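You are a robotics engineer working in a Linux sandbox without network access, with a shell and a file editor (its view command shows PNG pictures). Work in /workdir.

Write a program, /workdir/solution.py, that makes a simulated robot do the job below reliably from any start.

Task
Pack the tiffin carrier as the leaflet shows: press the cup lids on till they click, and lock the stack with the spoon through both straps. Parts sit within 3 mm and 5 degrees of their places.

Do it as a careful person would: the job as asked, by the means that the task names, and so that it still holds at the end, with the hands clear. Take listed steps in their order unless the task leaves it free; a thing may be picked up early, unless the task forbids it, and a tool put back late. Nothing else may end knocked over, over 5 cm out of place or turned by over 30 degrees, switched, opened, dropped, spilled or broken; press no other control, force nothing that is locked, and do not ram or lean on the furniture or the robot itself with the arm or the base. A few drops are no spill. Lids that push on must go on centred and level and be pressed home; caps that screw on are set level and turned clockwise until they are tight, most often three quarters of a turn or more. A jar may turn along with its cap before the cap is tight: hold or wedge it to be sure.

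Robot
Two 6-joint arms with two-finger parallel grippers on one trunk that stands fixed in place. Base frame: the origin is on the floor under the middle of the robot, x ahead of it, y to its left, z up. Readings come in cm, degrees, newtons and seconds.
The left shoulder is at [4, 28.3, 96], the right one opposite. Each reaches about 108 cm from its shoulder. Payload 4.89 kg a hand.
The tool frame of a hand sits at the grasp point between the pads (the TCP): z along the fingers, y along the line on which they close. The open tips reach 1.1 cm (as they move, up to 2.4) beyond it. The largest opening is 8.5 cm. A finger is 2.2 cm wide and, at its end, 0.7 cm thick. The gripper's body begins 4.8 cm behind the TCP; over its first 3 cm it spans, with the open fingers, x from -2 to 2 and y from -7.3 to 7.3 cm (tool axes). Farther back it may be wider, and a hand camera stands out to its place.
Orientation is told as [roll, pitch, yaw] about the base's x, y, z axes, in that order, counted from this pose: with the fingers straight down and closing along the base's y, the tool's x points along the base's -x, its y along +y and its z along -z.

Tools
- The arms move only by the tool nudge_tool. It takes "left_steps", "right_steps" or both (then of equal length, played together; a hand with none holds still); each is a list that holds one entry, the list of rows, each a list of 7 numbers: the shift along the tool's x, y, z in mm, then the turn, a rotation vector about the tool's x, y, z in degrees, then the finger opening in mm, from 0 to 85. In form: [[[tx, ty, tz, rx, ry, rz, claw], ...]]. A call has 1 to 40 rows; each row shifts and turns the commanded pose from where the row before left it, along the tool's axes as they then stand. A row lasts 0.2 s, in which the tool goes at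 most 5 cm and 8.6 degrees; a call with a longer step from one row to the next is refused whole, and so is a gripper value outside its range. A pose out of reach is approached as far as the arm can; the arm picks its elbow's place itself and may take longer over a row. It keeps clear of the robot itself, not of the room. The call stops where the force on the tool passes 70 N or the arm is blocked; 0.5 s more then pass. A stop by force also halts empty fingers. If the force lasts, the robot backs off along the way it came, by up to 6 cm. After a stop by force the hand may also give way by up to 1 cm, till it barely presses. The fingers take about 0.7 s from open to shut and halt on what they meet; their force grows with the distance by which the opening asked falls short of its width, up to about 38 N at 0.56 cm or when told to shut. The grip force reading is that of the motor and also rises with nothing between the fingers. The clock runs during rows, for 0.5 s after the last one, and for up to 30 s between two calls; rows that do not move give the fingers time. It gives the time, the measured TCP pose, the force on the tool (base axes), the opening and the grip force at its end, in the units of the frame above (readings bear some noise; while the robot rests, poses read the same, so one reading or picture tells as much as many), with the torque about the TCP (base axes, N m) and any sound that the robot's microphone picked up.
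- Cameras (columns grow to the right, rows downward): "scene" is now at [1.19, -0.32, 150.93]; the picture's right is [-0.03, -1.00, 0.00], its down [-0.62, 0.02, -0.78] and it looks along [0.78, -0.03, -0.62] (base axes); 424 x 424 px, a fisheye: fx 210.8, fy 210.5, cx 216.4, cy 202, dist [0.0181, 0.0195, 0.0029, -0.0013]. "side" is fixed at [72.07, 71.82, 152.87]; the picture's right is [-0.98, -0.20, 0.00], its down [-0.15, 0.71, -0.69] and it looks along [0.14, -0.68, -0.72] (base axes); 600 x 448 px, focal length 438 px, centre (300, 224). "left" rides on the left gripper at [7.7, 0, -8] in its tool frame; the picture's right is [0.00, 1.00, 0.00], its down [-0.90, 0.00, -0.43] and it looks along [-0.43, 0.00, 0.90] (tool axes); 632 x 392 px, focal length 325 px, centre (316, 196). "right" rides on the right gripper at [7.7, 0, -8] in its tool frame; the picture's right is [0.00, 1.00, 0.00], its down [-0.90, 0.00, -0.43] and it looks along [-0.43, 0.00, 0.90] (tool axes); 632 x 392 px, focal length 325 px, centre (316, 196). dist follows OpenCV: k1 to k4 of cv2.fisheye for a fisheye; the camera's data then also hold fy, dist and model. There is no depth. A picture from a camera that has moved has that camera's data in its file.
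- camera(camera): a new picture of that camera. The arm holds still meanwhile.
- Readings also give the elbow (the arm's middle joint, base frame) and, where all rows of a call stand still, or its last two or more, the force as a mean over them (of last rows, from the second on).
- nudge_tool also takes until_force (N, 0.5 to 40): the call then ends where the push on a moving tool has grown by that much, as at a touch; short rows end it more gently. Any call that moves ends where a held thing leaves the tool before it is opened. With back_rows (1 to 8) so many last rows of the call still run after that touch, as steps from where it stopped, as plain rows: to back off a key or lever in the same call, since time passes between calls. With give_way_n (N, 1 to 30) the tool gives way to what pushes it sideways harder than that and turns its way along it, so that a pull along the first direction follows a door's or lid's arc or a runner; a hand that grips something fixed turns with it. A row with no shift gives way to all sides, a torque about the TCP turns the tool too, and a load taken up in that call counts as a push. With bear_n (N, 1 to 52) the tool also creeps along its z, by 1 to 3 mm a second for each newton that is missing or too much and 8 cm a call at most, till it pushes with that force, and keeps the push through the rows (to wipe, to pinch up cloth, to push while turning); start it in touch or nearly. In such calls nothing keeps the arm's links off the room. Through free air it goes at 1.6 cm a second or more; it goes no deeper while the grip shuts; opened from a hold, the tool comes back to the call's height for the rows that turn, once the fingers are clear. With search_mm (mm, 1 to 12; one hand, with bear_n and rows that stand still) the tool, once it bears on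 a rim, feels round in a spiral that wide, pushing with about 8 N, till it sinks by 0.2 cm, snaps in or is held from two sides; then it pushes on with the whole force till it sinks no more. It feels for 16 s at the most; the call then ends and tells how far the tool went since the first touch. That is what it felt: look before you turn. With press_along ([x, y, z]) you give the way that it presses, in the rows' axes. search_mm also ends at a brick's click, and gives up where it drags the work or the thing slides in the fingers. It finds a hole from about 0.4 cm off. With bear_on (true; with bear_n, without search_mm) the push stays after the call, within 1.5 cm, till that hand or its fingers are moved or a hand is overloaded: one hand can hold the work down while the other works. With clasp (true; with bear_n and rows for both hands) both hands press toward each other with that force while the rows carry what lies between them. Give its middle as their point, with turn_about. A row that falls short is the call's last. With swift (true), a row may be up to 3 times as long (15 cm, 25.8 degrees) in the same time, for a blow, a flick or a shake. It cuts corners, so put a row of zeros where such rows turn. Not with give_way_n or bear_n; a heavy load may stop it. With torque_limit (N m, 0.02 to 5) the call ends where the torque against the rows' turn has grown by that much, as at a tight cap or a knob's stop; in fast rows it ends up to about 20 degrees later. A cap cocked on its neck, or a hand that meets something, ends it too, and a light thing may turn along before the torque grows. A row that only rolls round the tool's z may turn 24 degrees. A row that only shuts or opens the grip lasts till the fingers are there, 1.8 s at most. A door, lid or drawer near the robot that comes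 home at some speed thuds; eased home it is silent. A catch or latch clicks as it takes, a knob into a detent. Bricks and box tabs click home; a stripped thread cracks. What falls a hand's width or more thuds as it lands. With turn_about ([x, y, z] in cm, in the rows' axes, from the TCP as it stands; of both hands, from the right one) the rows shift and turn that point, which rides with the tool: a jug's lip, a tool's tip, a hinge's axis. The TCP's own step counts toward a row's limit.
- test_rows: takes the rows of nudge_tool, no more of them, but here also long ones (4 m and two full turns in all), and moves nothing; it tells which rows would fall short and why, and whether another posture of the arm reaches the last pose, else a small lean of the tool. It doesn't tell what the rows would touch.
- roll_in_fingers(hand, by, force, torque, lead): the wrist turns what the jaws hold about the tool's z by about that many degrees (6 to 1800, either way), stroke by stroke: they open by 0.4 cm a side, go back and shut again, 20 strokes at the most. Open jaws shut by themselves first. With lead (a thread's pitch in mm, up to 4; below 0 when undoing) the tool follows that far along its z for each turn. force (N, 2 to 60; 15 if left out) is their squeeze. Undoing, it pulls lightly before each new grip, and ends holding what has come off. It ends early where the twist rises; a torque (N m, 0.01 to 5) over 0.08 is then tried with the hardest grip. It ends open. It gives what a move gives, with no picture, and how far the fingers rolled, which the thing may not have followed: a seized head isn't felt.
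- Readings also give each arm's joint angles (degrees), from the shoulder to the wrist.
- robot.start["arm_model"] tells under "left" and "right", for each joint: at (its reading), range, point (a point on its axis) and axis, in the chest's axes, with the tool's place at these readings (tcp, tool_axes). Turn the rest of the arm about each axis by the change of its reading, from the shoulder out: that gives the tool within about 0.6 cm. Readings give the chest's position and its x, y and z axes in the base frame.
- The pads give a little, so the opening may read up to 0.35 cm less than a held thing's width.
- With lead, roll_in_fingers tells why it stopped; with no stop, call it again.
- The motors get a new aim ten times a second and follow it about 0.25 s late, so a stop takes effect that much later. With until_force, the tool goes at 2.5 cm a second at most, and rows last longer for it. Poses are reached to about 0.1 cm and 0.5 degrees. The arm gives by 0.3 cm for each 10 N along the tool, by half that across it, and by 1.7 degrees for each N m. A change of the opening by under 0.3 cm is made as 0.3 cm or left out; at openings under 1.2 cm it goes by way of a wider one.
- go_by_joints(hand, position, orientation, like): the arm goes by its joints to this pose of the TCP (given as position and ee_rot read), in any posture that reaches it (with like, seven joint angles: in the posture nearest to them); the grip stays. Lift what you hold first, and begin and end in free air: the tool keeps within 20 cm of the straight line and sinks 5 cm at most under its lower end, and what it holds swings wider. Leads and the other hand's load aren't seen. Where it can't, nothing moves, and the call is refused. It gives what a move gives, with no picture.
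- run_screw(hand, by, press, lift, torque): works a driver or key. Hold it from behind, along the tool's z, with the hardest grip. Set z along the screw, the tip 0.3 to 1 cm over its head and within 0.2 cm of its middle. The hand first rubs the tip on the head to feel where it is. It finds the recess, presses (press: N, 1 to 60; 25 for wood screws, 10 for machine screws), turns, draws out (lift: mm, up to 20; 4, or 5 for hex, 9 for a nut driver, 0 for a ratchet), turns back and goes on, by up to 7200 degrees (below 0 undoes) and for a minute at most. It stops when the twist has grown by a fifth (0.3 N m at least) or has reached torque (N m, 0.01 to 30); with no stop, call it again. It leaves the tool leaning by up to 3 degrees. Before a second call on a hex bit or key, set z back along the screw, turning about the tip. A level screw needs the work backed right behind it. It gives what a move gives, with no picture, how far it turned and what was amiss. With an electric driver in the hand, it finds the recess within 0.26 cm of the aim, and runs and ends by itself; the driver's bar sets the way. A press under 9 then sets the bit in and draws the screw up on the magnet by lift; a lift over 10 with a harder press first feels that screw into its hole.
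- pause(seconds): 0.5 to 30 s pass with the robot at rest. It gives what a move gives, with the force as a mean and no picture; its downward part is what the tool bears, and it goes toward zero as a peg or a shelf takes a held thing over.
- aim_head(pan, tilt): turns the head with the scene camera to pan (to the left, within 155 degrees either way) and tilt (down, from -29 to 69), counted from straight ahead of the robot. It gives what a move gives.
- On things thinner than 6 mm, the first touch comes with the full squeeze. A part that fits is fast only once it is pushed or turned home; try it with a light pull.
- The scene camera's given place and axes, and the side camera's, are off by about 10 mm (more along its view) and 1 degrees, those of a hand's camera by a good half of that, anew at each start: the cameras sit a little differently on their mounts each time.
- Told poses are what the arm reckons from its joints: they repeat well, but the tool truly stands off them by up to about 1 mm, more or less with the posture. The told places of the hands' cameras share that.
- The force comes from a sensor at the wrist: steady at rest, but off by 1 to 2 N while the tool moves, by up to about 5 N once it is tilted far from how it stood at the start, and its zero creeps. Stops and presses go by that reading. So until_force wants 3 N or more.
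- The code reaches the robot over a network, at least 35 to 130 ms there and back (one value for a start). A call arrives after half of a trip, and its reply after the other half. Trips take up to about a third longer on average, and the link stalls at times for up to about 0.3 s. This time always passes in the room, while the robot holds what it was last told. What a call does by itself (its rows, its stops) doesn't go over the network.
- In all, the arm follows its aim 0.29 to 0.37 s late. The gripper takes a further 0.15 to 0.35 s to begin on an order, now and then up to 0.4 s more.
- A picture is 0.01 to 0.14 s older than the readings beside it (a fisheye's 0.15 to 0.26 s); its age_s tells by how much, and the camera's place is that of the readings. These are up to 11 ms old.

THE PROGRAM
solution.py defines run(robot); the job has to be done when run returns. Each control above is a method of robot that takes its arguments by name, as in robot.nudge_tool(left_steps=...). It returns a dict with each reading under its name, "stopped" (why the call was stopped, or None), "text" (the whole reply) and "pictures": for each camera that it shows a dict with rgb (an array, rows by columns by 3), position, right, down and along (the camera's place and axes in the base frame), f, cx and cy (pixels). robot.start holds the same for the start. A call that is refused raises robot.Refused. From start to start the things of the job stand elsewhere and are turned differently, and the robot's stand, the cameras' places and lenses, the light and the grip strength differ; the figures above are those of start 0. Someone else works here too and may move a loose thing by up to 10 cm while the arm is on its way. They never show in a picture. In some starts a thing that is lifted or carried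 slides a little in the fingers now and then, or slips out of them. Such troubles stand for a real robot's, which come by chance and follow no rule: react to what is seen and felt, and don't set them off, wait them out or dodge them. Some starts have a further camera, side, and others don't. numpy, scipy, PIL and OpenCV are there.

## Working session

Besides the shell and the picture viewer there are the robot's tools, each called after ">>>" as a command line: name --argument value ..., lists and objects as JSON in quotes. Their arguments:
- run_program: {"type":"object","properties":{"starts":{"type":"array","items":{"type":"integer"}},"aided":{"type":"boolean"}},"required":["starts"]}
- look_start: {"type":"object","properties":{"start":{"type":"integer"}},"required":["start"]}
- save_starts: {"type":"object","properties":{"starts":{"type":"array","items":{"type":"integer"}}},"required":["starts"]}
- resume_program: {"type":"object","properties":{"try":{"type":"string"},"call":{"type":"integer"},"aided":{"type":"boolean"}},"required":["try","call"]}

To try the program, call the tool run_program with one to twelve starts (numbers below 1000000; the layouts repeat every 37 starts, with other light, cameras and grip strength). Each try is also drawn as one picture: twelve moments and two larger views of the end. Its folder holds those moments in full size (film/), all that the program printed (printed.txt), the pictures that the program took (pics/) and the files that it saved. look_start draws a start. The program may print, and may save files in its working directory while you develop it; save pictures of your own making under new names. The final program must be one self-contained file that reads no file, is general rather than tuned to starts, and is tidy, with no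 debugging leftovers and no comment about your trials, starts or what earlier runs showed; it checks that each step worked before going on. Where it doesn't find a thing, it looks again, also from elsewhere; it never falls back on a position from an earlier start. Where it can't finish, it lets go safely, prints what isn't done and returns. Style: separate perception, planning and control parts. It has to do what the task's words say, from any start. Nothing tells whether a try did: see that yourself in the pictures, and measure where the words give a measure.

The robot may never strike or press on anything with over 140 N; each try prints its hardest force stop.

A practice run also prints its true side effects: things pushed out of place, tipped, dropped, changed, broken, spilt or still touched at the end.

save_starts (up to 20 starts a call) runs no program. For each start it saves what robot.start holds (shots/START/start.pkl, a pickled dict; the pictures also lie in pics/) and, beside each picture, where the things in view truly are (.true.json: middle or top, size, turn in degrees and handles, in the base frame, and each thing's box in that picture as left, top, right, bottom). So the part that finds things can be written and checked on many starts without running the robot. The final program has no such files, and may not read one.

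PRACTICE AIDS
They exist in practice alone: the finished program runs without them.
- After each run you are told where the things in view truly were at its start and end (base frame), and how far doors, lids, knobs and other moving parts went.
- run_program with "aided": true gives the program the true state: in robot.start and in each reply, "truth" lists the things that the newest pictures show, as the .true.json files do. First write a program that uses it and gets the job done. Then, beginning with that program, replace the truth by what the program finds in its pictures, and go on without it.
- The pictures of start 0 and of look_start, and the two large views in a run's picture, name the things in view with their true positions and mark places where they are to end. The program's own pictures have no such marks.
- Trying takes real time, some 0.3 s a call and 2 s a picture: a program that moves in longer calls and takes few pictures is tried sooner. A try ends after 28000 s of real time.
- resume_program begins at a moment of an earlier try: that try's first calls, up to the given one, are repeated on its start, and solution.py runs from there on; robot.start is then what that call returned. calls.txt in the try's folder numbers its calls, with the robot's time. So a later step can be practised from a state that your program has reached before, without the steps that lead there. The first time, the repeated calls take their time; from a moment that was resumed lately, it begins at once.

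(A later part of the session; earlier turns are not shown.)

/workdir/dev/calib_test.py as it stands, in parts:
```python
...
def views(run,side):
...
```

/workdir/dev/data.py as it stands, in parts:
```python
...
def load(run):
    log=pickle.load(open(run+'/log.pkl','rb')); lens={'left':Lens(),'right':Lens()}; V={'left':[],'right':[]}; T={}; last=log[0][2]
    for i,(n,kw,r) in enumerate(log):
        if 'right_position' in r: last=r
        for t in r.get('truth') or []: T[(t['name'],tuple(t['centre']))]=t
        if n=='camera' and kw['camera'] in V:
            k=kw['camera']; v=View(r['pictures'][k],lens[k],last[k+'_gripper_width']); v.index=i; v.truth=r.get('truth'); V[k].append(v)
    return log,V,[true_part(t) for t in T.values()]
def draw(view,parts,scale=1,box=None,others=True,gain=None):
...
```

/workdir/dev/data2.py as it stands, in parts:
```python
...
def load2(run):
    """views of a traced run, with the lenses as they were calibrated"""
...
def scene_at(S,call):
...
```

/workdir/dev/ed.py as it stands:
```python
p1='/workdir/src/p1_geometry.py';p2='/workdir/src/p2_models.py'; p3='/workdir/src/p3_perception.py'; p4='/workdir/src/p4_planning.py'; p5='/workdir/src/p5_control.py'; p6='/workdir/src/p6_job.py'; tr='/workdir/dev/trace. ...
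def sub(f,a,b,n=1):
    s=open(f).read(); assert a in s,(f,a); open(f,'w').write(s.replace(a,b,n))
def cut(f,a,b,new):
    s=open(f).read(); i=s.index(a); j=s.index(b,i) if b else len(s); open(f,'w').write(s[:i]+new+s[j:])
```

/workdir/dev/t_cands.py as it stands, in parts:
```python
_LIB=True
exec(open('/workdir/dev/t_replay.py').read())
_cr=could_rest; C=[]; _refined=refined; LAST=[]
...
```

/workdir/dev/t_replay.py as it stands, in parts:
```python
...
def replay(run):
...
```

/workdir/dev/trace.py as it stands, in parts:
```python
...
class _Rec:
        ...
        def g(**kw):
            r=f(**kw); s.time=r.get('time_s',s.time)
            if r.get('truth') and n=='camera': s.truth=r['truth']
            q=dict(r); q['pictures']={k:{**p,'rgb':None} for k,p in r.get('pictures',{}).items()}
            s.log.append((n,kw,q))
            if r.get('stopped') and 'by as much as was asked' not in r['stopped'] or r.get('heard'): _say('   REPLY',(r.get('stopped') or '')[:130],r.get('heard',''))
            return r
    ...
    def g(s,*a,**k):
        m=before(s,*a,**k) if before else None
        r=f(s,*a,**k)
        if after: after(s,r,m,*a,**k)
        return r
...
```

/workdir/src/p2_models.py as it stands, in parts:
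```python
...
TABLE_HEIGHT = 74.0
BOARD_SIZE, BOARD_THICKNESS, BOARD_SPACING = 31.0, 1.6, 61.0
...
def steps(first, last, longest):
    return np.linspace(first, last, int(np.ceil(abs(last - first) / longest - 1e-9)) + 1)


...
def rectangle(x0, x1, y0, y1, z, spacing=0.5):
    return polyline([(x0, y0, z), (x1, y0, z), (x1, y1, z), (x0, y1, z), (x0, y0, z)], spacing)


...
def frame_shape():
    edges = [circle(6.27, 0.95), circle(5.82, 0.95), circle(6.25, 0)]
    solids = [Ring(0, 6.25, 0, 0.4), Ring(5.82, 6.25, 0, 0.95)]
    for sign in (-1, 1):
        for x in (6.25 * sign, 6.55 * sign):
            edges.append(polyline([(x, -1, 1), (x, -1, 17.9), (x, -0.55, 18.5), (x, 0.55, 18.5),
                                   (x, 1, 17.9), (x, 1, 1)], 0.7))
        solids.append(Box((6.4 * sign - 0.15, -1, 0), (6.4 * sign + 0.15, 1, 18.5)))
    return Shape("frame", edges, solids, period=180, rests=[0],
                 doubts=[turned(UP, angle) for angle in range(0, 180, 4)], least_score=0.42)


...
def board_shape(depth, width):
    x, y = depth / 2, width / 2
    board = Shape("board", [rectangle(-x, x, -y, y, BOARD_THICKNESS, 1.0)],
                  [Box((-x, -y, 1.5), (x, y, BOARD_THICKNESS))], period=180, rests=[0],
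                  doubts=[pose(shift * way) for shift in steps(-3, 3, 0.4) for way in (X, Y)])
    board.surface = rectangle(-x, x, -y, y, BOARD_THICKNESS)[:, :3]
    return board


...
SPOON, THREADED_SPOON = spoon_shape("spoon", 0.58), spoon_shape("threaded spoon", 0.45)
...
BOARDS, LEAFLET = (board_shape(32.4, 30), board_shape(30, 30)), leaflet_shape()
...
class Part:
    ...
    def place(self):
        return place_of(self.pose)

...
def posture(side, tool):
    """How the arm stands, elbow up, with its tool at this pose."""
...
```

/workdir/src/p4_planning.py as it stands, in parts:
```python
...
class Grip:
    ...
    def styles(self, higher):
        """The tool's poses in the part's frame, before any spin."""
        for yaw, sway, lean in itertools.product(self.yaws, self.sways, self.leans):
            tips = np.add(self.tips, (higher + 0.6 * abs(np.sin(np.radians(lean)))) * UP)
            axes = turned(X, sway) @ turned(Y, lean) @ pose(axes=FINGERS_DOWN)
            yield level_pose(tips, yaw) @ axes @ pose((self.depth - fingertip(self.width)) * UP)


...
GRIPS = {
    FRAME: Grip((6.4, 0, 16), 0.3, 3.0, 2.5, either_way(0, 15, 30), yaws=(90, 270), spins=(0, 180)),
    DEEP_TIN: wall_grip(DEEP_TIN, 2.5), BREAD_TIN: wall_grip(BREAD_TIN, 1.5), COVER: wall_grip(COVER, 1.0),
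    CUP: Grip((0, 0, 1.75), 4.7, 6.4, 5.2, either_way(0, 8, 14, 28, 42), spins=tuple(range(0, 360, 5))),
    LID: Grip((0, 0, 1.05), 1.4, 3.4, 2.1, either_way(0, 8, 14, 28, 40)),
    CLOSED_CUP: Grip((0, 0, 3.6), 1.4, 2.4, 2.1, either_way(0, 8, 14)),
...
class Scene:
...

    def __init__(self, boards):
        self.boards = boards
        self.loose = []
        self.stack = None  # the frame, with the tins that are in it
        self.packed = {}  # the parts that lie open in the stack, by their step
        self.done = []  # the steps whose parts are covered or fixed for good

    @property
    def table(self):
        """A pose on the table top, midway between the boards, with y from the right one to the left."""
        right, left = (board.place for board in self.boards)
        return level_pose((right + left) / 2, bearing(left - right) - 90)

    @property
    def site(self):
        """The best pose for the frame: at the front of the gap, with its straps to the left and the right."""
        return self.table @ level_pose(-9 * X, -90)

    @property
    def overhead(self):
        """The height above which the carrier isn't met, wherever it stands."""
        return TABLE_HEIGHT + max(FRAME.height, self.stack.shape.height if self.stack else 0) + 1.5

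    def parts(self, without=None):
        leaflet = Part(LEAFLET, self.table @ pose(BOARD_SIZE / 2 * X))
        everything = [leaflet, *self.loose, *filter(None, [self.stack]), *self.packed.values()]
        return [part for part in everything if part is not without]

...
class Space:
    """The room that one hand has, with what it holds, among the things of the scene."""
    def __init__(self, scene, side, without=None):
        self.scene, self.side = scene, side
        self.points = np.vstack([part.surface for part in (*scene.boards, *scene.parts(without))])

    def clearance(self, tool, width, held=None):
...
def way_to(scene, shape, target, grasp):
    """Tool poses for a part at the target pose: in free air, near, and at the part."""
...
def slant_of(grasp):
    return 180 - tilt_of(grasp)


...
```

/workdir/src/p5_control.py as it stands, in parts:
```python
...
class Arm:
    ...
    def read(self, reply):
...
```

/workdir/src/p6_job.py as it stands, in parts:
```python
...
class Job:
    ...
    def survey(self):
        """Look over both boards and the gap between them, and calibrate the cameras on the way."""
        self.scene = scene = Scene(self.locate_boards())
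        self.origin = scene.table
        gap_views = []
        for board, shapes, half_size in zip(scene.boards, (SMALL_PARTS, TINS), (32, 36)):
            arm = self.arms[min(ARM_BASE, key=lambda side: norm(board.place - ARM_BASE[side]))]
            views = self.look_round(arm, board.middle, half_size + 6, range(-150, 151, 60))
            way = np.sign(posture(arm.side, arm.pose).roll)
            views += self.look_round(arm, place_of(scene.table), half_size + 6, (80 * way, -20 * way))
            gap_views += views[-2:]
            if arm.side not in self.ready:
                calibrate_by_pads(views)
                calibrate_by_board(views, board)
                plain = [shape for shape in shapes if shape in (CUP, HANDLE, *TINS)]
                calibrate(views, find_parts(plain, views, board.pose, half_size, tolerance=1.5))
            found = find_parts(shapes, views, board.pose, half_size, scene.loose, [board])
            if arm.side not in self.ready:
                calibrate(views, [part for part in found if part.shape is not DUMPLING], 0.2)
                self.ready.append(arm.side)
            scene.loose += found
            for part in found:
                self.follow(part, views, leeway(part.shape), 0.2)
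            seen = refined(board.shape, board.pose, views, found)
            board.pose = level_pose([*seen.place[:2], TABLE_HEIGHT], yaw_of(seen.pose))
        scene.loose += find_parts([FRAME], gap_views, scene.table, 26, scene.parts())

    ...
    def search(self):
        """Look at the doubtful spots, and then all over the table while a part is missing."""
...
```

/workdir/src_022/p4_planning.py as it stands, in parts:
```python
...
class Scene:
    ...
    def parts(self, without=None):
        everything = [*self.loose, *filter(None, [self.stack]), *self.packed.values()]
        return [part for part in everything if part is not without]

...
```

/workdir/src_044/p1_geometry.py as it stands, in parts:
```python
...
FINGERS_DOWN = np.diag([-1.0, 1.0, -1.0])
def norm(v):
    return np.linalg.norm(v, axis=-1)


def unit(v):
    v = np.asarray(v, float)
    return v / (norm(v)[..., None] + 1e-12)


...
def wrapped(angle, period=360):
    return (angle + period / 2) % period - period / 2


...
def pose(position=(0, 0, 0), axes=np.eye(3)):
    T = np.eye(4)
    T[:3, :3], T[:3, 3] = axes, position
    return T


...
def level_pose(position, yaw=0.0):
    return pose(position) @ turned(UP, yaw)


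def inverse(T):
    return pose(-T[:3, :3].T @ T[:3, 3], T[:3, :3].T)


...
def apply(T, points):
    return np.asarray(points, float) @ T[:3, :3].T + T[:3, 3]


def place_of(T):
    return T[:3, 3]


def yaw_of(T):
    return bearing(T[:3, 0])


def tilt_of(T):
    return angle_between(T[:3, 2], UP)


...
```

```bash
cd /workdir; sed -n 86,166p runs/048_start30/out.txt | cut -c1-175; cat dev/mosaic.py; cat dev/show.py
```

```text
[284]   SEAT green relish s0.60 off [-0.13  0.13 -0.07] tilt 0.8 yaw 0.0 misfit 0.61 true [0.  0.2 0. ] 0
[284]   SEAT red relish s0.61 off [-0.07 -0.13 -0.06] tilt 1.0 yaw -0.0 misfit 0.50 true [-0.02 -0.05  0.  ] 0
[284]   SEAT yellow relish s0.78 off [0.07 0.05 0.  ] tilt 0.9 yaw -0.0 misfit 0.27 true [0.12 0.05 0.  ] 0
[284]   stock
[284] PICK lid [ 79.32 -13.17  75.6 ] right slant 14 merit 0.64 t=635 sim=675
[289]    follow 2 True lid s0.64 tilt 0.0/0 err [-0.11 -0.09  0.  ] raw s0.65 z 75.61 t 0.0
[297]    held lid s0.42 tilt 0.4/0 err [-0.12  0.19  0.23] moved [ 0.15 -0.01  0.   -0.    0.    0.09]
[297]    stack 1 stack s0.57 tilt 0.0/0 err [-0.07 -0.04  0.22] yaw 0.1
[299]    REPLY stopped in row 27 (right hand): the held thing left the tool; the commanded pose is now the measured one 
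Setback: the lid slipped out of the fingers.
[307]    stack 3 stack s0.60 tilt 0.0/0 err [-0.05 -0.09  0.14] yaw 0.1
[307]   SEAT green relish s0.55 off [-0.16  0.2  -0.08] tilt 1.0 yaw 0.0 misfit 0.84 true [0.  0.2 0. ] 0
[307]   SEAT red relish s0.61 off [-0.07 -0.11 -0.06] tilt 0.6 yaw 0.0 misfit 0.44 true [-0.02 -0.05  0.  ] 0
[307]   SEAT yellow relish s0.37 off [0.09 0.11 0.03] tilt 1.5 yaw -0.0 misfit 0.46 true [0.22 0.05 0.  ] 0
[307] look over [73.74 -0.59 91.21] ['lid']
[317]    now missing ['lid'] deep tin s0.60 tilt 0.0/0 err [0.08 0.12 0.  ]
[317] look over [ 79.29 -13.19  75.6 ] ['lid']
[327]    now missing ['lid'] deep tin s0.60 tilt 0.0/0 err [0.08 0.12 0.  ]
[327]   stock
[327] PICK closed cup [79.15  0.28 74.87] left slant 8 merit 0.51 t=692 sim=757
[334]    follow 2 True closed cup s0.57 tilt 0.9/0 err [0.07 0.19 0.01] raw s0.57 z 74.91 t 0.9
[341]    held closed cup s0.48 tilt 0.1/1 err [ 0.1   0.16 -0.04] moved [-0.01  0.01 -0.   -0.   -0.    0.11]
[341]    stack 1 stack s0.58 tilt 0.0/0 err [0.05 0.01 0.2 ] yaw 0.1
[345]    held closed cup s0.46 tilt 0.1/1 err [ 0.13  0.12 -0.02] moved [ 0.02 -0.   -0.   -0.    0.    0.04]
[345]    stack 2 stack s0.57 tilt 0.0/0 err [0.05 0.01 0.18] yaw 0.2
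[348]    lowered 0.01 miss [ 0.05 -0.01  0.01] F [ 0.5  0.3 -0.3] w 1.4
[359]    stack 3 stack s0.56 tilt 0.0/0 err [0.03 0.04 0.24] yaw 0.2
[359]   SEAT red relish s0.60 off [-0.09 -0.09  0.07] tilt 0.7 yaw 0.0 misfit 0.44 true [-0.02 -0.05  0.  ] 0
[359]   SEAT yellow relish s0.52 off [ 0.1  -0.14  0.06] tilt 3.7 yaw -0.0 misfit 0.74 true [0.22 0.05 0.  ] 0
[359]   SEAT green relish s0.60 off [0.   0.02 0.07] tilt 0.5 yaw -0.0 misfit 0.19 true [ 0.1 -0.   0. ] 0
[359]   stock
[359] PICK cup [74.25 -2.56 75.01] left slant 14 merit -0.38 t=775 sim=846
[365]    follow 2 True cup s0.61 tilt 3.7/0 err [-0.11  0.16  0.11] raw s0.61 z 75.01 t 3.7
[372]    held cup s0.61 tilt 0.4/2 err [0.25 0.28 0.14] moved [-0. -0. -0. -0. -0.  0.]
[372]    stack 1 stack s0.60 tilt 0.0/0 err [0.04 0.06 0.27] yaw 0.2
[376]    held cup s0.32 tilt 0.2/3 err [0.29 0.21 0.12] moved [ 0.04 -0.1   0.    0.    0.    0.31]
[376]    stack 2 stack s0.63 tilt 0.0/0 err [0.03 0.04 0.22] yaw 0.2
[379]    lowered 0.20 miss [0.02 0.02 0.2 ] F [ 0.1 -0.4  0.5] w 4.84
[390]    stack 3 stack s0.54 tilt 0.0/0 err [0.02 0.01 0.23] yaw 0.5
[390]   SEAT red relish s0.61 off [-0.27  0.01  0.05] tilt 0.4 yaw 0.0 misfit 0.90 true [-0.22 -0.05  0.  ] 0
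[390]   SEAT green relish s0.59 off [0.06 0.03 0.05] tilt 0.3 yaw 0.0 misfit 0.23 true [ 0.1 -0.   0. ] 0
[390]   SEAT yellow relish s0.52 off [ 0.05 -0.25  0.14] tilt 1.9 yaw -0.0 misfit 0.84 true [ 0.12 -0.25  0.  ] 0
[390]   stock
[390] PICK closed cup [74.35  3.16 75.  ] left slant 14 merit 0.33 t=823 sim=954
[395]    follow 2 True closed cup s0.63 tilt 0.3/0 err [0.08 0.07 0.06] raw s0.63 z 74.96 t 0.3
[402]    held closed cup s0.46 tilt 0.3/1 err [-0.    0.08 -0.02] moved [-0.08  0.01  0.   -0.   -0.    1.01]
[402]    stack 1 stack s0.62 tilt 0.0/0 err [ 0.04 -0.    0.23] yaw 0.5
[406]    held closed cup s0.44 tilt 0.4/0 err [0.02 0.1  0.03] moved [ 0.02 -0.01  0.   -0.   -0.    0.36]
[406]    stack 2 stack s0.58 tilt 0.0/0 err [0.02 0.03 0.16] yaw 0.5
[409]    lowered 0.02 miss [-0.01 -0.01  0.02] F [-0.3  0.3 -0.4] w 1.36
[420]    stack 3 stack s0.54 tilt 0.0/0 err [0.01 0.04 0.21] yaw 0.3
[420]   SEAT green relish s0.61 off [0.02 0.02 0.02] tilt 0.4 yaw 0.0 misfit 0.10 true [ 0.1 -0.   0. ] 0
[420]   SEAT yellow relish s0.53 off [ 0.03 -0.22  0.11] tilt 2.2 yaw -0.0 misfit 0.74 true [ 0.02 -0.35  0.  ] 0
[420]   SEAT red relish s0.64 off [-0.   -0.01  0.03] tilt 0.4 yaw 0.0 misfit 0.10 true [ 0.08 -0.05  0.  ] 0
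[420]   stock
[420] PICK lid [75.27 -1.95 77.95] right slant 8 merit 0.62 t=871 sim=1037
[427]    follow 1 False lid s0.48 tilt 0.3/18 err [0.17 0.12 0.13] raw s0.28 z 77.92 t 0.4
Setback: the lid isn't where it was.
[435]    stack 3 stack s0.59 tilt 0.0/0 err [-0.06 -0.07  0.15] yaw 0.1
[435]   SEAT green relish s0.62 off [ 0.06 -0.03 -0.04] tilt 0.7 yaw -0.0 misfit 0.24 true [ 0.1 -0.   0. ] 0
[435]   SEAT yellow relish s0.35 off [ 0.18 -0.53  0.1 ] tilt 7.8 yaw 0.0 misfit 1.86 true [ 0.02 -0.35  0.  ] 0
[435]   SEAT red relish s0.61 off [-0.04 -0.13 -0.09] tilt 1.7 yaw -0.0 misfit 0.46 true [ 0.08 -0.05  0.  ] 0
[435] look over [74.72 -1.89 85.  ] ['lid']
[445]    now missing ['lid'] deep tin s0.60 tilt 0.0/0 err [0.08 0.12 0.  ]
[445] look over [74.38  3.17 74.96] ['lid']
[458]    now missing ['lid'] deep tin s0.60 tilt 0.0/0 err [0.08 0.12 0.  ]
[458]   stock
[458] PICK cup [73.77 -2.74 75.05] left slant 8 merit -0.03 t=955 sim=1120
[462]    follow 2 True cup s0.58 tilt 7.3/0 err [-0.24 -0.13  0.12] raw s0.58 z 75.02 t 7.3
Setback: the fingers didn't close on the cup.
[478]    stack 3 stack s0.54 tilt 0.0/0 err [0.01 0.04 0.2 ] yaw 0.5
[478]   SEAT green relish s0.59 off [0.05 0.02 0.01] tilt 0.3 yaw 0.0 misfit 0.17 true [ 0.1 -0.   0. ] 0
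[478]   SEAT yellow relish s0.56 off [-0.3  -0.31  0.11] tilt 0.4 yaw 0.0 misfit 1.45 true [-0.18 -0.35  0.  ] 0
[478]   SEAT red relish s0.62 off [-0.04 -0.03  0.02] tilt 1.0 yaw 0.0 misfit 0.21 true [ 0.08 -0.05  0.  ] 0
[478] look over [74.38 -2.12 78.88] []
[491]    now missing [] lid s0.55 tilt 15.5/17 err [0.26 0.12 0.02]
[491]   stock
[491] PICK cup [74.07 -2.16 75.06] left slant 14 merit 0.04 t=1031 sim=1206
[498]    follow 2 True cup s0.65 tilt 0.4/0 err [0.08 0.05 0.14] raw s0.65 z 75.04 t 0.4
Setback: the fingers didn't close on the cup.
[514]    stack 3 stack s0.55 tilt 0.0/0 err [0.02 0.03 0.2 ] yaw 0.6
# mosaic.py RUN:i:x,y,z[:halfsize] ... : crops of hand views round a point
exec(open('/workdir/dev/data2.py').read())
ims=[]; cache={}
for a in sys.argv[1:]:
    run,ii,p,*h=a.split(':'); p=np.array(list(map(float,p.split(',')))); h=float(h[0]) if h else 7
    if run not in cache: cache[run]=load2('/workdir/runs/'+run)
    log,S,idx,view=cache[run]
    lo,hi=(list(map(int,ii.split('-')))*2)[:2]
    for i in [i for i in idx if lo<=i<=hi]:
        v=view(i); c=v.project(p); r=h*v.focal/norm(p-place_of(v.camera))
        im=cv2.resize(draw(v,[],240/(2*r),(c[0]-r,c[1]-r,c[0]+r,c[1]+r)),(240,240)); cv2.putText(im,f'{run} {i}',(3,15),0,.45,(0,255,255),1); ims.append(im)
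while len(ims)%5: ims.append(0*ims[0])
cv2.imwrite('/workdir/pics/m1.png',np.vstack([np.hstack(ims[i:i+5]) for i in range(0,len(ims),5)]))
# show.py RUN i j k ... : hand views with the true parts drawn on them
exec(open('/workdir/dev/data2.py').read())
run='/workdir/runs/'+sys.argv[1]; log,S,idx,view=load2(run)
raw='raw' in sys.argv; ims=[]
for a in sys.argv[2:]:
    if a=='raw': continue
    v=view(min(idx,key=lambda i:abs(i-int(a)))); im=draw(v,[] if raw else v.truth)
    cv2.putText(im,str(v.index),(5,20),0,.6,(0,255,255),2); ims.append(im)
while len(ims)%2: ims.append(0*ims[0])
cv2.imwrite('/workdir/pics/m1.png',np.vstack([np.hstack(ims[i:i+2]) for i in range(0,len(ims),2)]))
```

```bash
cd /workdir; OMP_NUM_THREADS=1 python3 dev/mosaic.py 048_start30:300-307:75.7,-0.6,78:6.5 048_start30:350-359:75.7,-0.6,78:6.5 048_start30:428-435:75.7,-0.6,78:6.5 048_start35:392-399:69.2,-11.9,82:6.5 048_start35:455-464:69.2,-11.9,82:6.5
```

```text
(no output)
```

View /workdir/pics/m1.png

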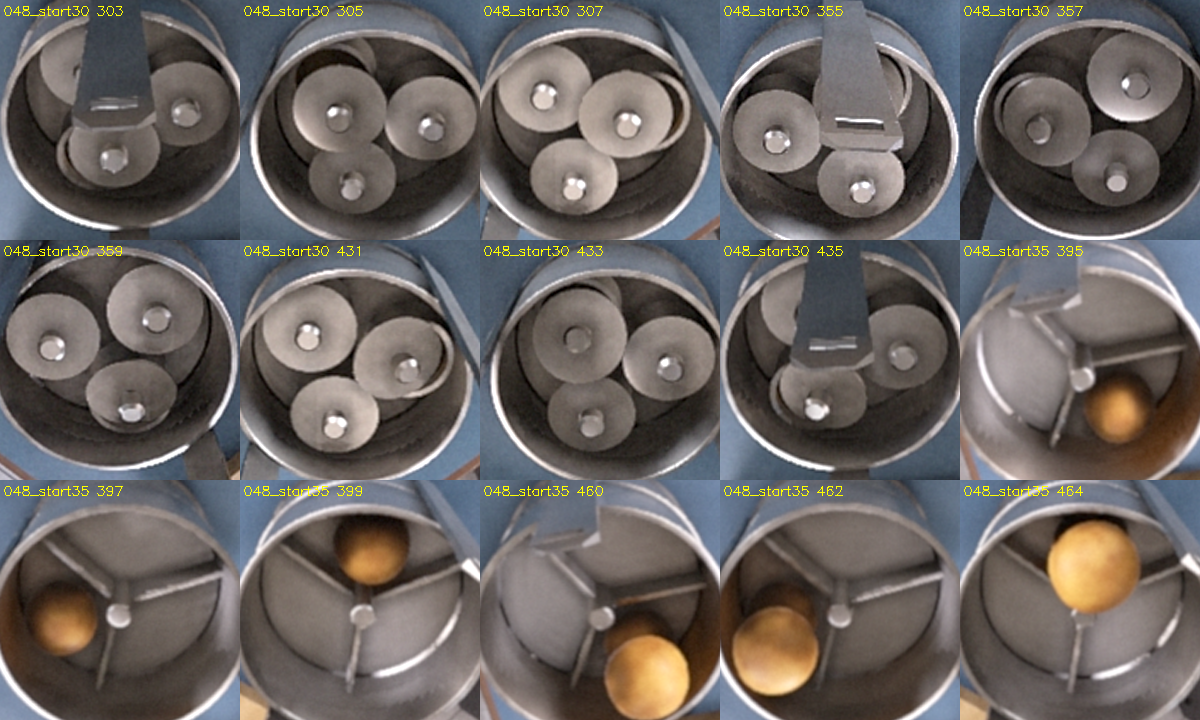

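```bash
cd /workdir; head -3 runs/048_start48/out.txt | cut -c1-420; cat > /tmp/t.py <<'E'
exec(open('/workdir/dev/data2.py').read())
log,S,idx,view=load2('/workdir/runs/048_start48')
sc=scene_at(S,582)
for p in sc.loose: print(p.shape.name,p.place.round(2),round(tilt_of(p.pose),1),yaw_of(p.pose),p.score,p.pose[:3,2])
print('stack',sc.stack.place,yaw_of(sc.stack.pose),[(b.place,yaw_of(b.pose)) for b in sc.boards])
sp=sc.loose[0]; g=GRIPS[SPOON]; space=Space(sc,'right',without=sp)
for st in g.styles(0):
    w=way_to(sc,SPOON,sp.pose,st); print(round(slant_of(st)),[round(space.clearance(T,g.opening),2) for T in w],[round(posture('right',T).strain,1) for T in w])
E
OMP_NUM_THREADS=1 python3 /tmp/t.py; OMP_NUM_THREADS=1 python3 dev/show.py 048_start48 608 611 614 617
```

```text
[39] survey missing [] [0.46, 0.39] 
    {'left': array([-0.21, -0.27, -0.82, -0.05,  0.03, -0.18]), 'right': array([-0.19, -0.07,  0.1 , -0.96, -0.12,  0.2 ])} 
    handle:0.73/0 spoon:0.69/0 cup:0.62/0 cup:0.62/0 divider:0.60/16 lid:0.60/0 lid:0.58/0 lid:0.56/0 dumpling:0.70/0 dumpling:0.62/0 dumpling:0.62/0 cup:0.57/0 cover:0.60/0 deep tin:0.57/0 deep tin:0.58/0 flatbread tin:0.59/15 frame:0.56/0
spoon [ 93.26 -29.85  76.8 ] 0.0 -90.18561661713117 0.6931090000495985 [ 0. -0.  1.]
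stack [68.21 -2.48 74.  ] -94.62980002771687 [(array([ 75.03, -32.82,  74.  ]), np.float64(0.10906661659811387)), (array([79.57, 26.47, 74.  ]), np.float64(0.06663166593517855))]
29 [np.float64(2.5), np.float64(-0.2), np.float64(-0.32)] [np.float64(-12.5), np.float64(-11.1), np.float64(-11.3)]
26 [np.float64(2.5), np.float64(-0.26), np.float64(-0.35)] [np.float64(-9.8), np.float64(-9.1), np.float64(-9.4)]
24 [np.float64(2.5), np.float64(-0.32), np.float64(-0.36)] [np.float64(-7.1), np.float64(-7.0), np.float64(-7.3)]
23 [np.float64(2.13), np.float64(-0.38), np.float64(-0.32)] [np.float64(-4.3), np.float64(-4.8), np.float64(-5.1)]
22 [np.float64(1.58), np.float64(-0.42), np.float64(-0.27)] [np.float64(-1.5), np.float64(-2.5), np.float64(-2.8)]
23 [np.float64(1.09), np.float64(-0.42), np.float64(-0.52)] [np.float64(1.3), np.float64(-0.1), np.float64(-0.5)]
24 [np.float64(0.78), np.float64(-0.42), np.float64(-0.44)] [np.float64(4.2), np.float64(2.2), np.float64(1.9)]
26 [np.float64(0.32), np.float64(-0.66), np.float64(-0.49)] [np.float64(7.1), np.float64(4.6), np.float64(4.2)]
29 [np.float64(0.29), np.float64(-0.59), np.float64(-0.8)] [np.float64(10.0), np.float64(7.0), np.float64(6.6)]
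```

View /workdir/pics/m1.png

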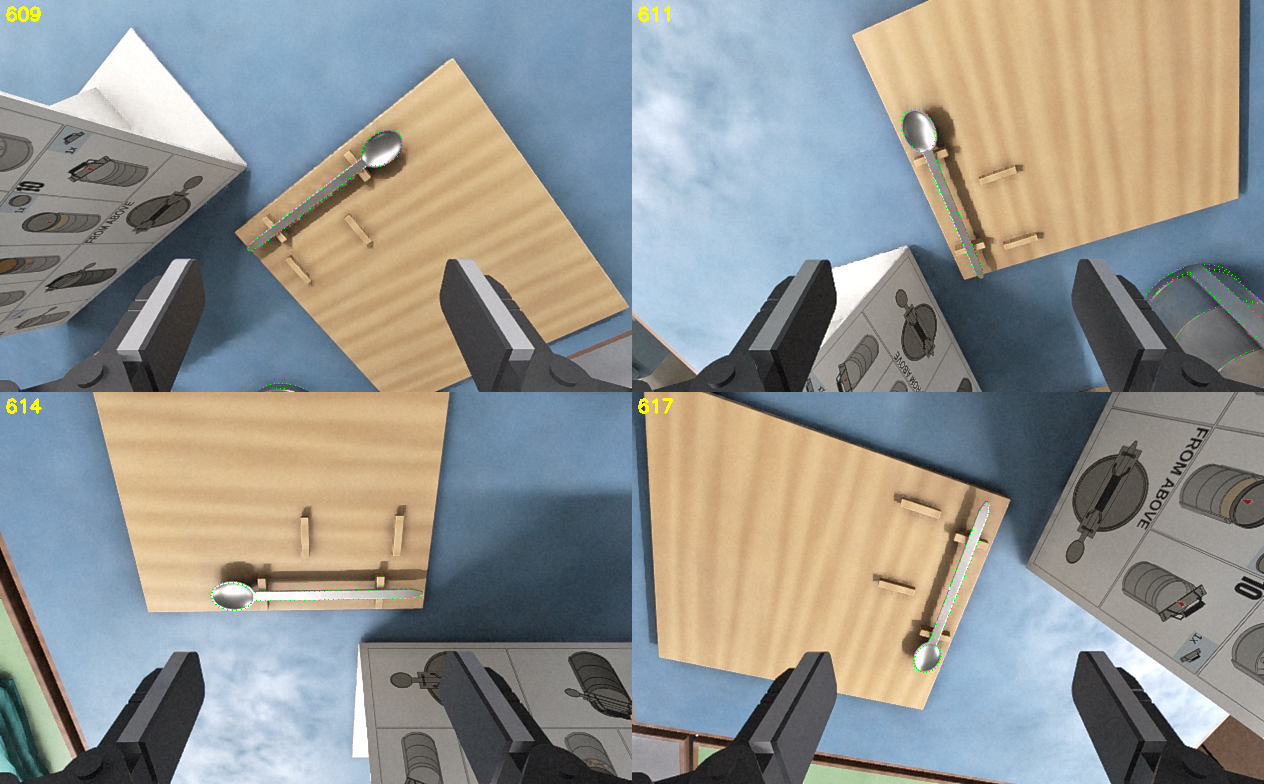

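```bash
cd /workdir; cat > /tmp/t.py <<'E'
exec(open('/workdir/dev/data2.py').read())
import os
for run in sorted(os.listdir('/workdir/runs')):
    if run[:3] not in ('038','044','047','048'): continue
    log,S=pickle.load(open('/workdir/runs/'+run+'/log2.pkl','rb'))
    if not S: continue
    sc=scene_at(S,S[0][0]); sp=[p for p in sc.loose if p.shape is SPOON]
    if not sp: continue
    e=apply(inverse(sc.boards[0].pose),sp[0].place)[:2]-[13.83,3.5]; d=apply(inverse(sc.boards[0].pose),sc.boards[1].place)[:2]
    print(run[:3]+run[9:],e.round(1),d.round(1),round(wrapped(yaw_of(sc.boards[1].pose)-yaw_of(sc.boards[0].pose))),end=' | ')
E
OMP_NUM_THREADS=1 python3 /tmp/t.py | tr -s ' '
```

```text
0380 [-0. 0.1] [ 0.1 58.3] -2 | 03811 [ 0. -0.] [-0.1 60. ] 0 | 03812 [-0. 0.1] [ 0.5 58.5] -1 | 03813 [-0. 0.1] [-1.4 65.3] -3 | 03814 [0. 0.] [-2.7 60.4] 4 | 03815 [-0.1 0.1] [-0.8 61.2] -1 | 03816 [-0. 0.1] [ 1. 57.7] -1 | 0382 [ 0. -0.1] [-0.7 60.7] 0 | 03822 [-0. -0.] [-1.8 56.8] 1 | 03836 [-0. -0.] [ 0.1 60. ] 0 | 0384 [0. 0.1] [ 0.1 56.7] -2 | 0441 [-0. 0.1] [ 0. 59.5] -5 | 04410 [-0. 0.1] [-0.8 60.5] 1 | 04411 [0. 0.1] [-0.1 60. ] 0 | 04416 [-0. 0.1] [ 0.9 57.7] -1 | 04418 [-0. 0.1] [-0. 60.] 0 | 04419 [0. 0.1] [-4.7 60. ] 3 | 04422 [-0. 0.1] [-1.8 56.8] 1 | 04423 [-0. 0.1] [ 0.2 61.9] -2 | 0443 [-0. 0.] [-0.8 59.6] -2 | 0445 [-0.1 0.1] [-0.8 63. ] 2 | 0447 [-0.1 0.1] [-2.2 61. ] 3 | 0448 [-0.1 0.1] [-0.1 60.3] -1 | 04717 [-0.1 0.1] [ 0.1 62.2] -3 | 04720 [-0.1 0.1] [-1.1 62.2] 2 | 04721 [-0. 0.1] [-1.1 63.4] 1 | 04724 [0. 0.1] [-1.2 58.7] 0 | 04725 [-0. 0.1] [-1.6 61.7] -3 | 04726 [0. 0.1] [-2.2 61.3] 1 | 04727 [0. 0.1] [ 0.3 62.1] 7 | 04728 [ 1. -0.5] [ 7.6 62.8] -9 | 04729 [-0. 0.] [-0. 60.] 0 | 04743 [-0. 0.1] [-0.3 65.9] -1 | 04746 [0. 0.] [ 1.6 56.7] 0 | 04824 [-0.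 0.1] [-1.2 58.7] 0 | 04828 [ 1.1 -0.5] [ 7.9 62.8] -10 | 04830 [-0. 0.1] [ 3.2 58.9] -2 | 04831 [-0. 0.1] [ 0.3 59.3] -3 | 04832 [-0. 0.1] [-1.9 58.2] -1 | 04833 [0. 0.1] [-0.7 58.1] -2 | 04834 [-0. 0.] [ 2.9 57.6] 1 | 04835 [-0. 0.1] [ 0.6 58.8] 3 | 04848 [ 4.4 -0.6] [ 4.7 59.3] 0 | 04861 [-0.1 0.1] [-2.1 58.5] 0 | 04865 [-0. 0.] [ 2.5 61.2] -6 | 04867 [-0. 0.1] [ 3.2 58.5] -2 | 
```

```bash
cd /workdir; cat > /tmp/t.py <<'E'
_LIB=True
exec(open('/workdir/dev/t_replay.py').read())
_r=refined
def refined(shape,guess,views,known):
    p=_r(shape,guess,views,known)
    if shape in BOARDS:
        print('  board',place_of(guess).round(1),round(yaw_of(guess),1),'->',p.place.round(1),round(yaw_of(p.pose),1),round(p.score,2),round(tilt_of(p.pose),1))
        if shape is BOARDS[0]: IM.append(draw(views[2],[Part(shape,guess),p],others=False))
    return p
IM=[]
for run in sys.argv[1:]: replay(run)
cv2.imwrite('/workdir/pics/m1.png',np.hstack(IM))
E
OMP_NUM_THREADS=1 python3 /tmp/t.py 048_start48 048_start28
```

```text
  board [ 78.  -32.5  74. ] 0.0 -> [ 75.  -32.8  73.1] 0.1 0.42 2.2
  board [79.  26.5 74. ] -1.0 -> [79.6 26.5 74.1] 0.1 0.82 0.2
048_start48 22s missing [] divider:0.60/16/e1.3 lid:0.58/0/e8.5 flatbread tin:0.59/15/e0.1
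  board [ 82.1 -43.6  74. ] 3.0 -> [ 82.3 -45.7  74. ] 5.1 0.26 0.6
  board [84.2 19.3 74. ] -11.0 -> [84.6 17.5 74.1] -4.5 0.84 0.1
048_start28 19s missing [] lid:0.64/0/e14.9 cup:0.63/39/e0.1
```

View /workdir/pics/m1.png

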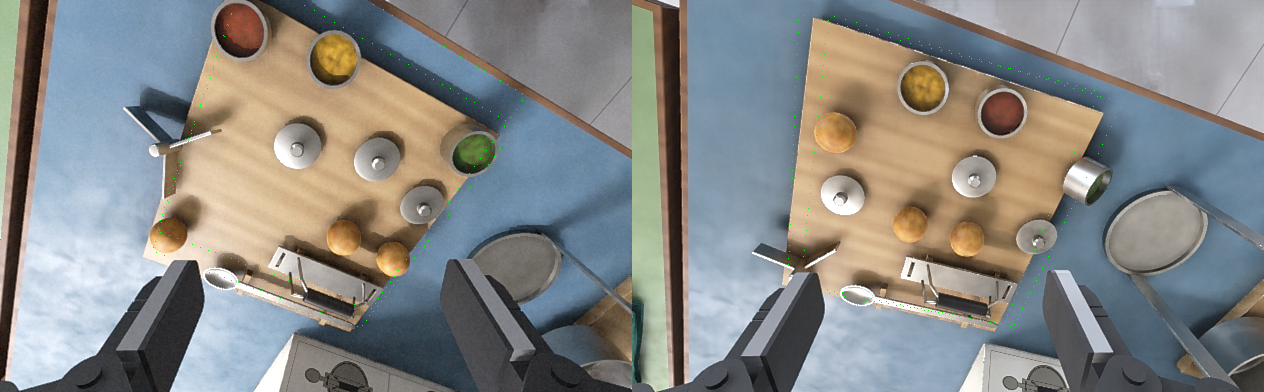

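```bash
cd /workdir; cat > /tmp/e.py <<'E'
exec(open('/workdir/dev/ed.py').read())
sub(p6,'''            seen = refined(board.shape, board.pose, views, found)
            board.pose = level_pose([*seen.place[:2], TABLE_HEIGHT], yaw_of(seen.pose))
''','''            for seen in find_parts([board.shape], views, board.pose, 24, height=2):
                board.pose = level_pose([*seen.place[:2], TABLE_HEIGHT], yaw_of(seen.pose))
''')
sub(p2,'''period=180, rests=[0],
                  doubts=[pose(shift * way) for shift in steps(-3, 3, 0.4) for way in (X, Y)])''','''period=180, rests=[0])''')
sub(p4,'''        leaflet = Part(LEAFLET, self.table @ pose(BOARD_SIZE / 2 * X))
        everything = [leaflet, *self.loose,''','''        everything = [*self.loose,''')
sub(p4,'''    def parts(self, without=None):''','''    @property
    def leaflet(self):
        """It stands behind the boards, and behind whatever lies loose."""
        depths = [apply(inverse(self.table), part.place)[0] + 1.5 for part in self.loose]
        return Part(LEAFLET, self.table @ pose(max([BOARD_SIZE / 2, *depths]) * X))

    def parts(self, without=None):''')
sub(p4,"for part in (*scene.boards, *scene.parts(without))])","for part in (scene.leaflet, *scene.boards, *scene.parts(without))])")
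E
python3 /tmp/e.py; cat > /tmp/t.py <<'E'
_LIB=True
exec(open('/workdir/dev/t_replay.py').read())
_f=find_parts
def find_parts(w,views,c,*a,**k):
    t=time.time(); F=_f(w,views,c,*a,**k)
    if w[0] in BOARDS: print('  board',place_of(c).round(1),round(yaw_of(c),1),'->',[(p.place.round(1),round(yaw_of(p.pose),1),round(float(p.score),2)) for p in F],round(time.time()-t,1))
    return F
for run in sys.argv[1:]:
    sc=replay(run).scene; print('   ',apply(inverse(sc.boards[0].pose),[p for p in sc.loose if p.shape is SPOON][0].place)[:2])
E
export OMP_NUM_THREADS=1; (python3 /tmp/t.py 048_start48 048_start28 044_start1 > /tmp/b.txt & python3 /tmp/t.py 048_start65 047_start27 048_start24 > /tmp/c.txt; wait); cat /tmp/b.txt /tmp/c.txt | sed 's/np.float64//g'
cat > dev/t_seat.py <<'E'
import re,glob,sys,numpy as np,collections
np.set_printoptions(precision=2,suppress=True,linewidth=200)
D=collections.defaultdict(list); V=lambda s:np.array(list(map(float,s.split())))
for f in sorted(glob.glob('/workdir/runs/*/out.txt')):
    if f.split('/')[3][:3] not in sys.argv[1:]: continue
    closed=set(); lids=0
    for l in open(f):
        if 'snap' in l: lids+=1
        m=re.search(r'SEAT (.*) s([\d.]+) off \[(.*?)\] tilt ([\d.]+) yaw (\S+) misfit ([\d.]+) true \[(.*?)\] (\S+)',l)
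        if m:
            n=m[1]; k='cup' if 'relish' in n else 'dumpling' if 'dumpling' in n else n
            if k=='cup' and lids>=1+['green','red','yellow'].index(n.split()[0]): k='closed'
            D[k].append([*V(m[3]),*V(m[7]),float(m[6]),float(m[2])])
for k,a in D.items():
    a=np.array(a); a=a[np.hypot(a[:,3],a[:,4])<1]; e=np.hypot(*(a[:,:2]-a[:,3:5]).T); t=np.hypot(a[:,3],a[:,4]); m=np.hypot(a[:,0],a[:,1]); P=lambda x:np.percentile(x,[50,90,99,100])
    print(f'{k:16}',len(a),'true',P(t),'meas',P(m),'err',P(e),'misfit',P(a[:,6]),'score',np.percentile(a[:,7],[0,2,50]))
E
python3 dev/t_seat.py 038 044 047 048
```

```text
  board [ 78.  -32.5  74. ] 0.0 -> [] 1.1
  board [79.  26.5 74. ] -1.0 -> [] 0.8
048_start48 22s missing [] divider:0.60/16/e1.3 lid:0.58/0/e8.5 flatbread tin:0.59/15/e0.1
    [15.26  2.65]
  board [ 82.1 -43.6  74. ] 3.0 -> [] 1.3
  board [84.2 19.3 74. ] -11.0 -> [] 0.6
048_start28 19s missing [] lid:0.64/0/e14.9 cup:0.63/39/e0.1
    [15.    1.33]
  board [ 40.  -71.8  74. ] -45.0 -> [] 0.6
  board [ 81.7 -28.6  74. ] -49.0 -> [] 0.6
044_start1 11s missing [] lid:0.60/0/e8.0
    [14.17  4.34]
  board [ 83.  -45.5  74. ] 2.0 -> [] 0.7
  board [82.9 15.5 74. ] -4.0 -> [] 0.6
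048_start65 20s missing [] lid:0.60/0/e15.0 cup:0.61/40/e0.1
    [14.2   3.56]
  board [ 83.  -29.5  74. ] 0.0 -> [] 1.2
  board [84.1 30.6 74. ] 6.0 -> [] 0.8
047_start27 18s missing [] lid:0.62/0/e16.0 cover:0.64/16/e0.1
    [14.4   3.31]
  board [ 88.  -37.5  74. ] -1.0 -> [] 0.6
  board [87.  20.5 74. ] 0.0 -> [] 0.6
048_start24 16s missing [] lid:0.63/0/e9.8
    [15.29  2.85]
first deep tin   46 true [0.1  0.14 0.14 0.14] meas [0.07 0.13 0.15 0.16] err [0.07 0.12 0.13 0.14] misfit [0.43 0.52 0.61 0.64] score [0.58 0.6  0.65]
cup              479 true [0.09 0.16 0.75 0.98] meas [0.07 0.13 0.63 1.  ] err [0.07 0.12 0.19 0.27] misfit [0.25 0.43 2.09 3.34] score [0.35 0.6  0.76]
closed           361 true [0.11 0.22 0.33 0.37] meas [0.1  0.19 0.3  0.37] err [0.07 0.13 0.17 0.18] misfit [0.35 0.64 1.01 1.23] score [0.5  0.55 0.62]
second deep tin  42 true [0.1  0.14 0.21 0.22] meas [0.06 0.12 0.16 0.16] err [0.06 0.13 0.16 0.16] misfit [0.34 0.5  0.55 0.55] score [0.52 0.55 0.62]
divider          175 true [0.07 0.18 0.25 0.26] meas [0.06 0.1  0.14 0.2 ] err [0.08 0.13 0.18 0.24] misfit [0.25 0.35 0.62 0.66] score [0.46 0.53 0.63]
dumpling         260 true [0.1  0.19 0.28 0.34] meas [0.07 0.14 0.19 0.28] err [0.07 0.13 0.17 0.26] misfit [0.24 0.46 0.63 1.24] score [0.37 0.4  0.57]
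flatbread tin    42 true [0.1  0.14 0.25 0.28] meas [0.08 0.13 0.2  0.23] err [0.06 0.09 0.18 0.22] misfit [0.45 0.62 0.76 0.76] score [0.57 0.58 0.64]
cover            42 true [0.1  0.14 0.28 0.32] meas [0.09 0.15 0.28 0.33] err [0.1  0.15 0.18 0.19] misfit [0.36 0.51 0.94 1.11] score [0.52 0.53 0.57]
handle           38 true [0.1  0.14 0.14 0.14] meas [0.05 0.11 0.15 0.15] err [0.08 0.14 0.21 0.25] misfit [0.2  0.42 0.79 0.95] score [0.6  0.61 0.67]
spoon            36 true [0.11 0.2  0.25 0.25] meas [0.07 0.13 0.19 0.2 ] err [0.09 0.18 0.22 0.23] misfit [0.29 0.44 0.69 0.7 ] score [0.52 0.53 0.59]
```

```bash
cd /workdir; cat > /tmp/e.py <<'E'
exec(open('/workdir/dev/ed.py').read())
sub(p2,"board.surface = rectangle(-x, x, -y, y, BOARD_THICKNESS)[:, :3]","board.surface = np.vstack([rectangle(-x, x, -y, y, z, 0.7)[:, :3] for z in (0, BOARD_THICKNESS)])")
E
python3 /tmp/e.py; export OMP_NUM_THREADS=1; (python3 /tmp/t.py 048_start48 048_start28 044_start1 048_start65 047_start27 048_start24 > /tmp/b.txt &) ; cat > dev/t_press.py <<'E'
exec(open('/workdir/dev/data2.py').read())
import os
R=[]
for run in sorted(os.listdir('/workdir/runs')):
    if run[:3] not in sys.argv[1:]: continue
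    log,S=pickle.load(open('/workdir/runs/'+run+'/log2.pkl','rb'))
    for i,(n,kw,r) in enumerate(log):
        if 'snap' in str(r.get('heard','')):
            side='right' if 'right_steps' in kw else 'left'
            A=Rotation.from_euler('xyz',r[side+'_ee_rot'],degrees=True).as_matrix()@FINGERS_DOWN
            bs=[s[0] for s in S if s[0]<i]; as_=[s[0] for s in S if s[0]>i]
            if not bs or not as_: continue
            a,b=scene_at(S,bs[-1]),scene_at(S,as_[0]); st=[s for s in b.done if s not in a.done]
            if len(st)!=1 or st[0].cup not in b.packed or st[0].cup not in a.packed: continue
            c=st[0].cup; d=apply(inverse(b.stack.pose),b.packed[c].place)-apply(inverse(a.stack.pose),a.packed[c].place); d=b.stack.pose[:3,:3]@d
            lean=A[:2,2]; sl=np.degrees(np.arcsin(norm(lean))); u=unit(lean) if sl>3 else A[:2,0]; v=np.array([-u[1],u[0]])
            p0=np.array(log[i-1][2][side+'_position']); p1=np.array(r[side+'_position']); F=np.array(r[side+'_wrist_force'])
            out=unit((b.packed[c].place-b.stack.place)[:2])
            R.append([sl,d[:2]@u,d[:2]@v,(p1-p0)[:2]@u,(p1-p0)[:2]@v,F[:2]@u,F[:2]@v,F[2],d[:2]@out,d[0],d[1],out@u])
R=np.array(R); print('slant, cup shift along lean/across, tcp shift along/across, F along/across/z, radial, x, y, out.u')
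for lo,hi in ((0,3),(3,11),(11,20),(20,50)):
    r=R[(R[:,0]>=lo)&(R[:,0]<hi)]
    if len(r): print(len(r),r.mean(0),'\n  sd',r.std(0))
E
python3 dev/t_press.py 038 044 047 048; sleep 100; cat /tmp/b.txt | sed 's/np.float64//g'
```

```text
slant, cup shift along lean/across, tcp shift along/across, F along/across/z, radial, x, y, out.u
17 [ 0.23  0.03 -0.03 -0.07 -0.01 -0.18  0.37  1.92 -0.04 -0.04  0.02 -0.7 ] 
  sd [0.11 0.06 0.04 0.04 0.05 0.7  0.49 0.76 0.06 0.06 0.04 0.66]
70 [ 8.25  0.04  0.01  0.01 -0.03 -0.05 -0.12  2.    0.04 -0.02  0.01  0.91] 
  sd [0.25 0.11 0.05 0.06 0.06 0.85 0.63 0.96 0.11 0.08 0.1  0.08]
10 [14.35  0.03 -0.02  0.03 -0.03 -0.58  0.25  2.26  0.03  0.   -0.04  0.75] 
  sd [0.32 0.12 0.07 0.05 0.06 0.93 0.76 0.91 0.1  0.08 0.11 0.14]
  board [ 78.  -32.5  74. ] 0.0 -> [(array([ 79.5, -33.4,  74. ]), (0.1), 0.62)] 0.3
  board [79.  26.5 74. ] -1.0 -> [(array([79.6, 26.5, 74.1]), (0.1), 0.43)] 0.6
048_start48 21s missing [] divider:0.60/16/e1.3 lid:0.58/0/e8.5 flatbread tin:0.59/15/e0.1
    [13.77  3.57]
  board [ 82.1 -43.6  74. ] 3.0 -> [(array([ 83.2, -45.4,  74. ]), (-178.7), 0.68)] 0.3
  board [84.2 19.3 74. ] -11.0 -> [(array([84.6, 17.5, 74.1]), (85.5), 0.47)] 0.6
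048_start28 19s missing [] lid:0.64/0/e14.9 cup:0.63/39/e0.1
    [-13.82  -3.6 ]
  board [ 40.  -71.8  74. ] -45.0 -> [(array([ 40.7, -71.5,  74.1]), (-44.8), 0.64)] 0.3
  board [ 81.7 -28.6  74. ] -49.0 -> [(array([ 82.7, -29.3,  74.1]), (40.1), 0.52)] 0.6
044_start1 12s missing [] lid:0.60/0/e8.0
    [13.82  3.59]
  board [ 83.  -45.5  74. ] 2.0 -> [(array([ 83.4, -45.3,  74.1]), (-178.6), 0.65)] 0.3
  board [82.9 15.5 74. ] -4.0 -> [(array([84.5, 17.4, 74.1]), (175.5), 0.48)] 0.6
048_start65 17s missing [] lid:0.60/0/e15.0 cup:0.61/40/e0.1
    [-13.82  -3.55]
  board [ 83.  -29.5  74. ] 0.0 -> [(array([ 83.6, -29.8,  74.1]), (0.2), 0.74)] 0.4
  board [84.1 30.6 74. ] 6.0 -> [(array([83.7, 32.3, 74.1]), (97.5), 0.45)] 0.8
047_start27 19s missing [] lid:0.62/0/e16.0 cover:0.64/16/e0.1
```

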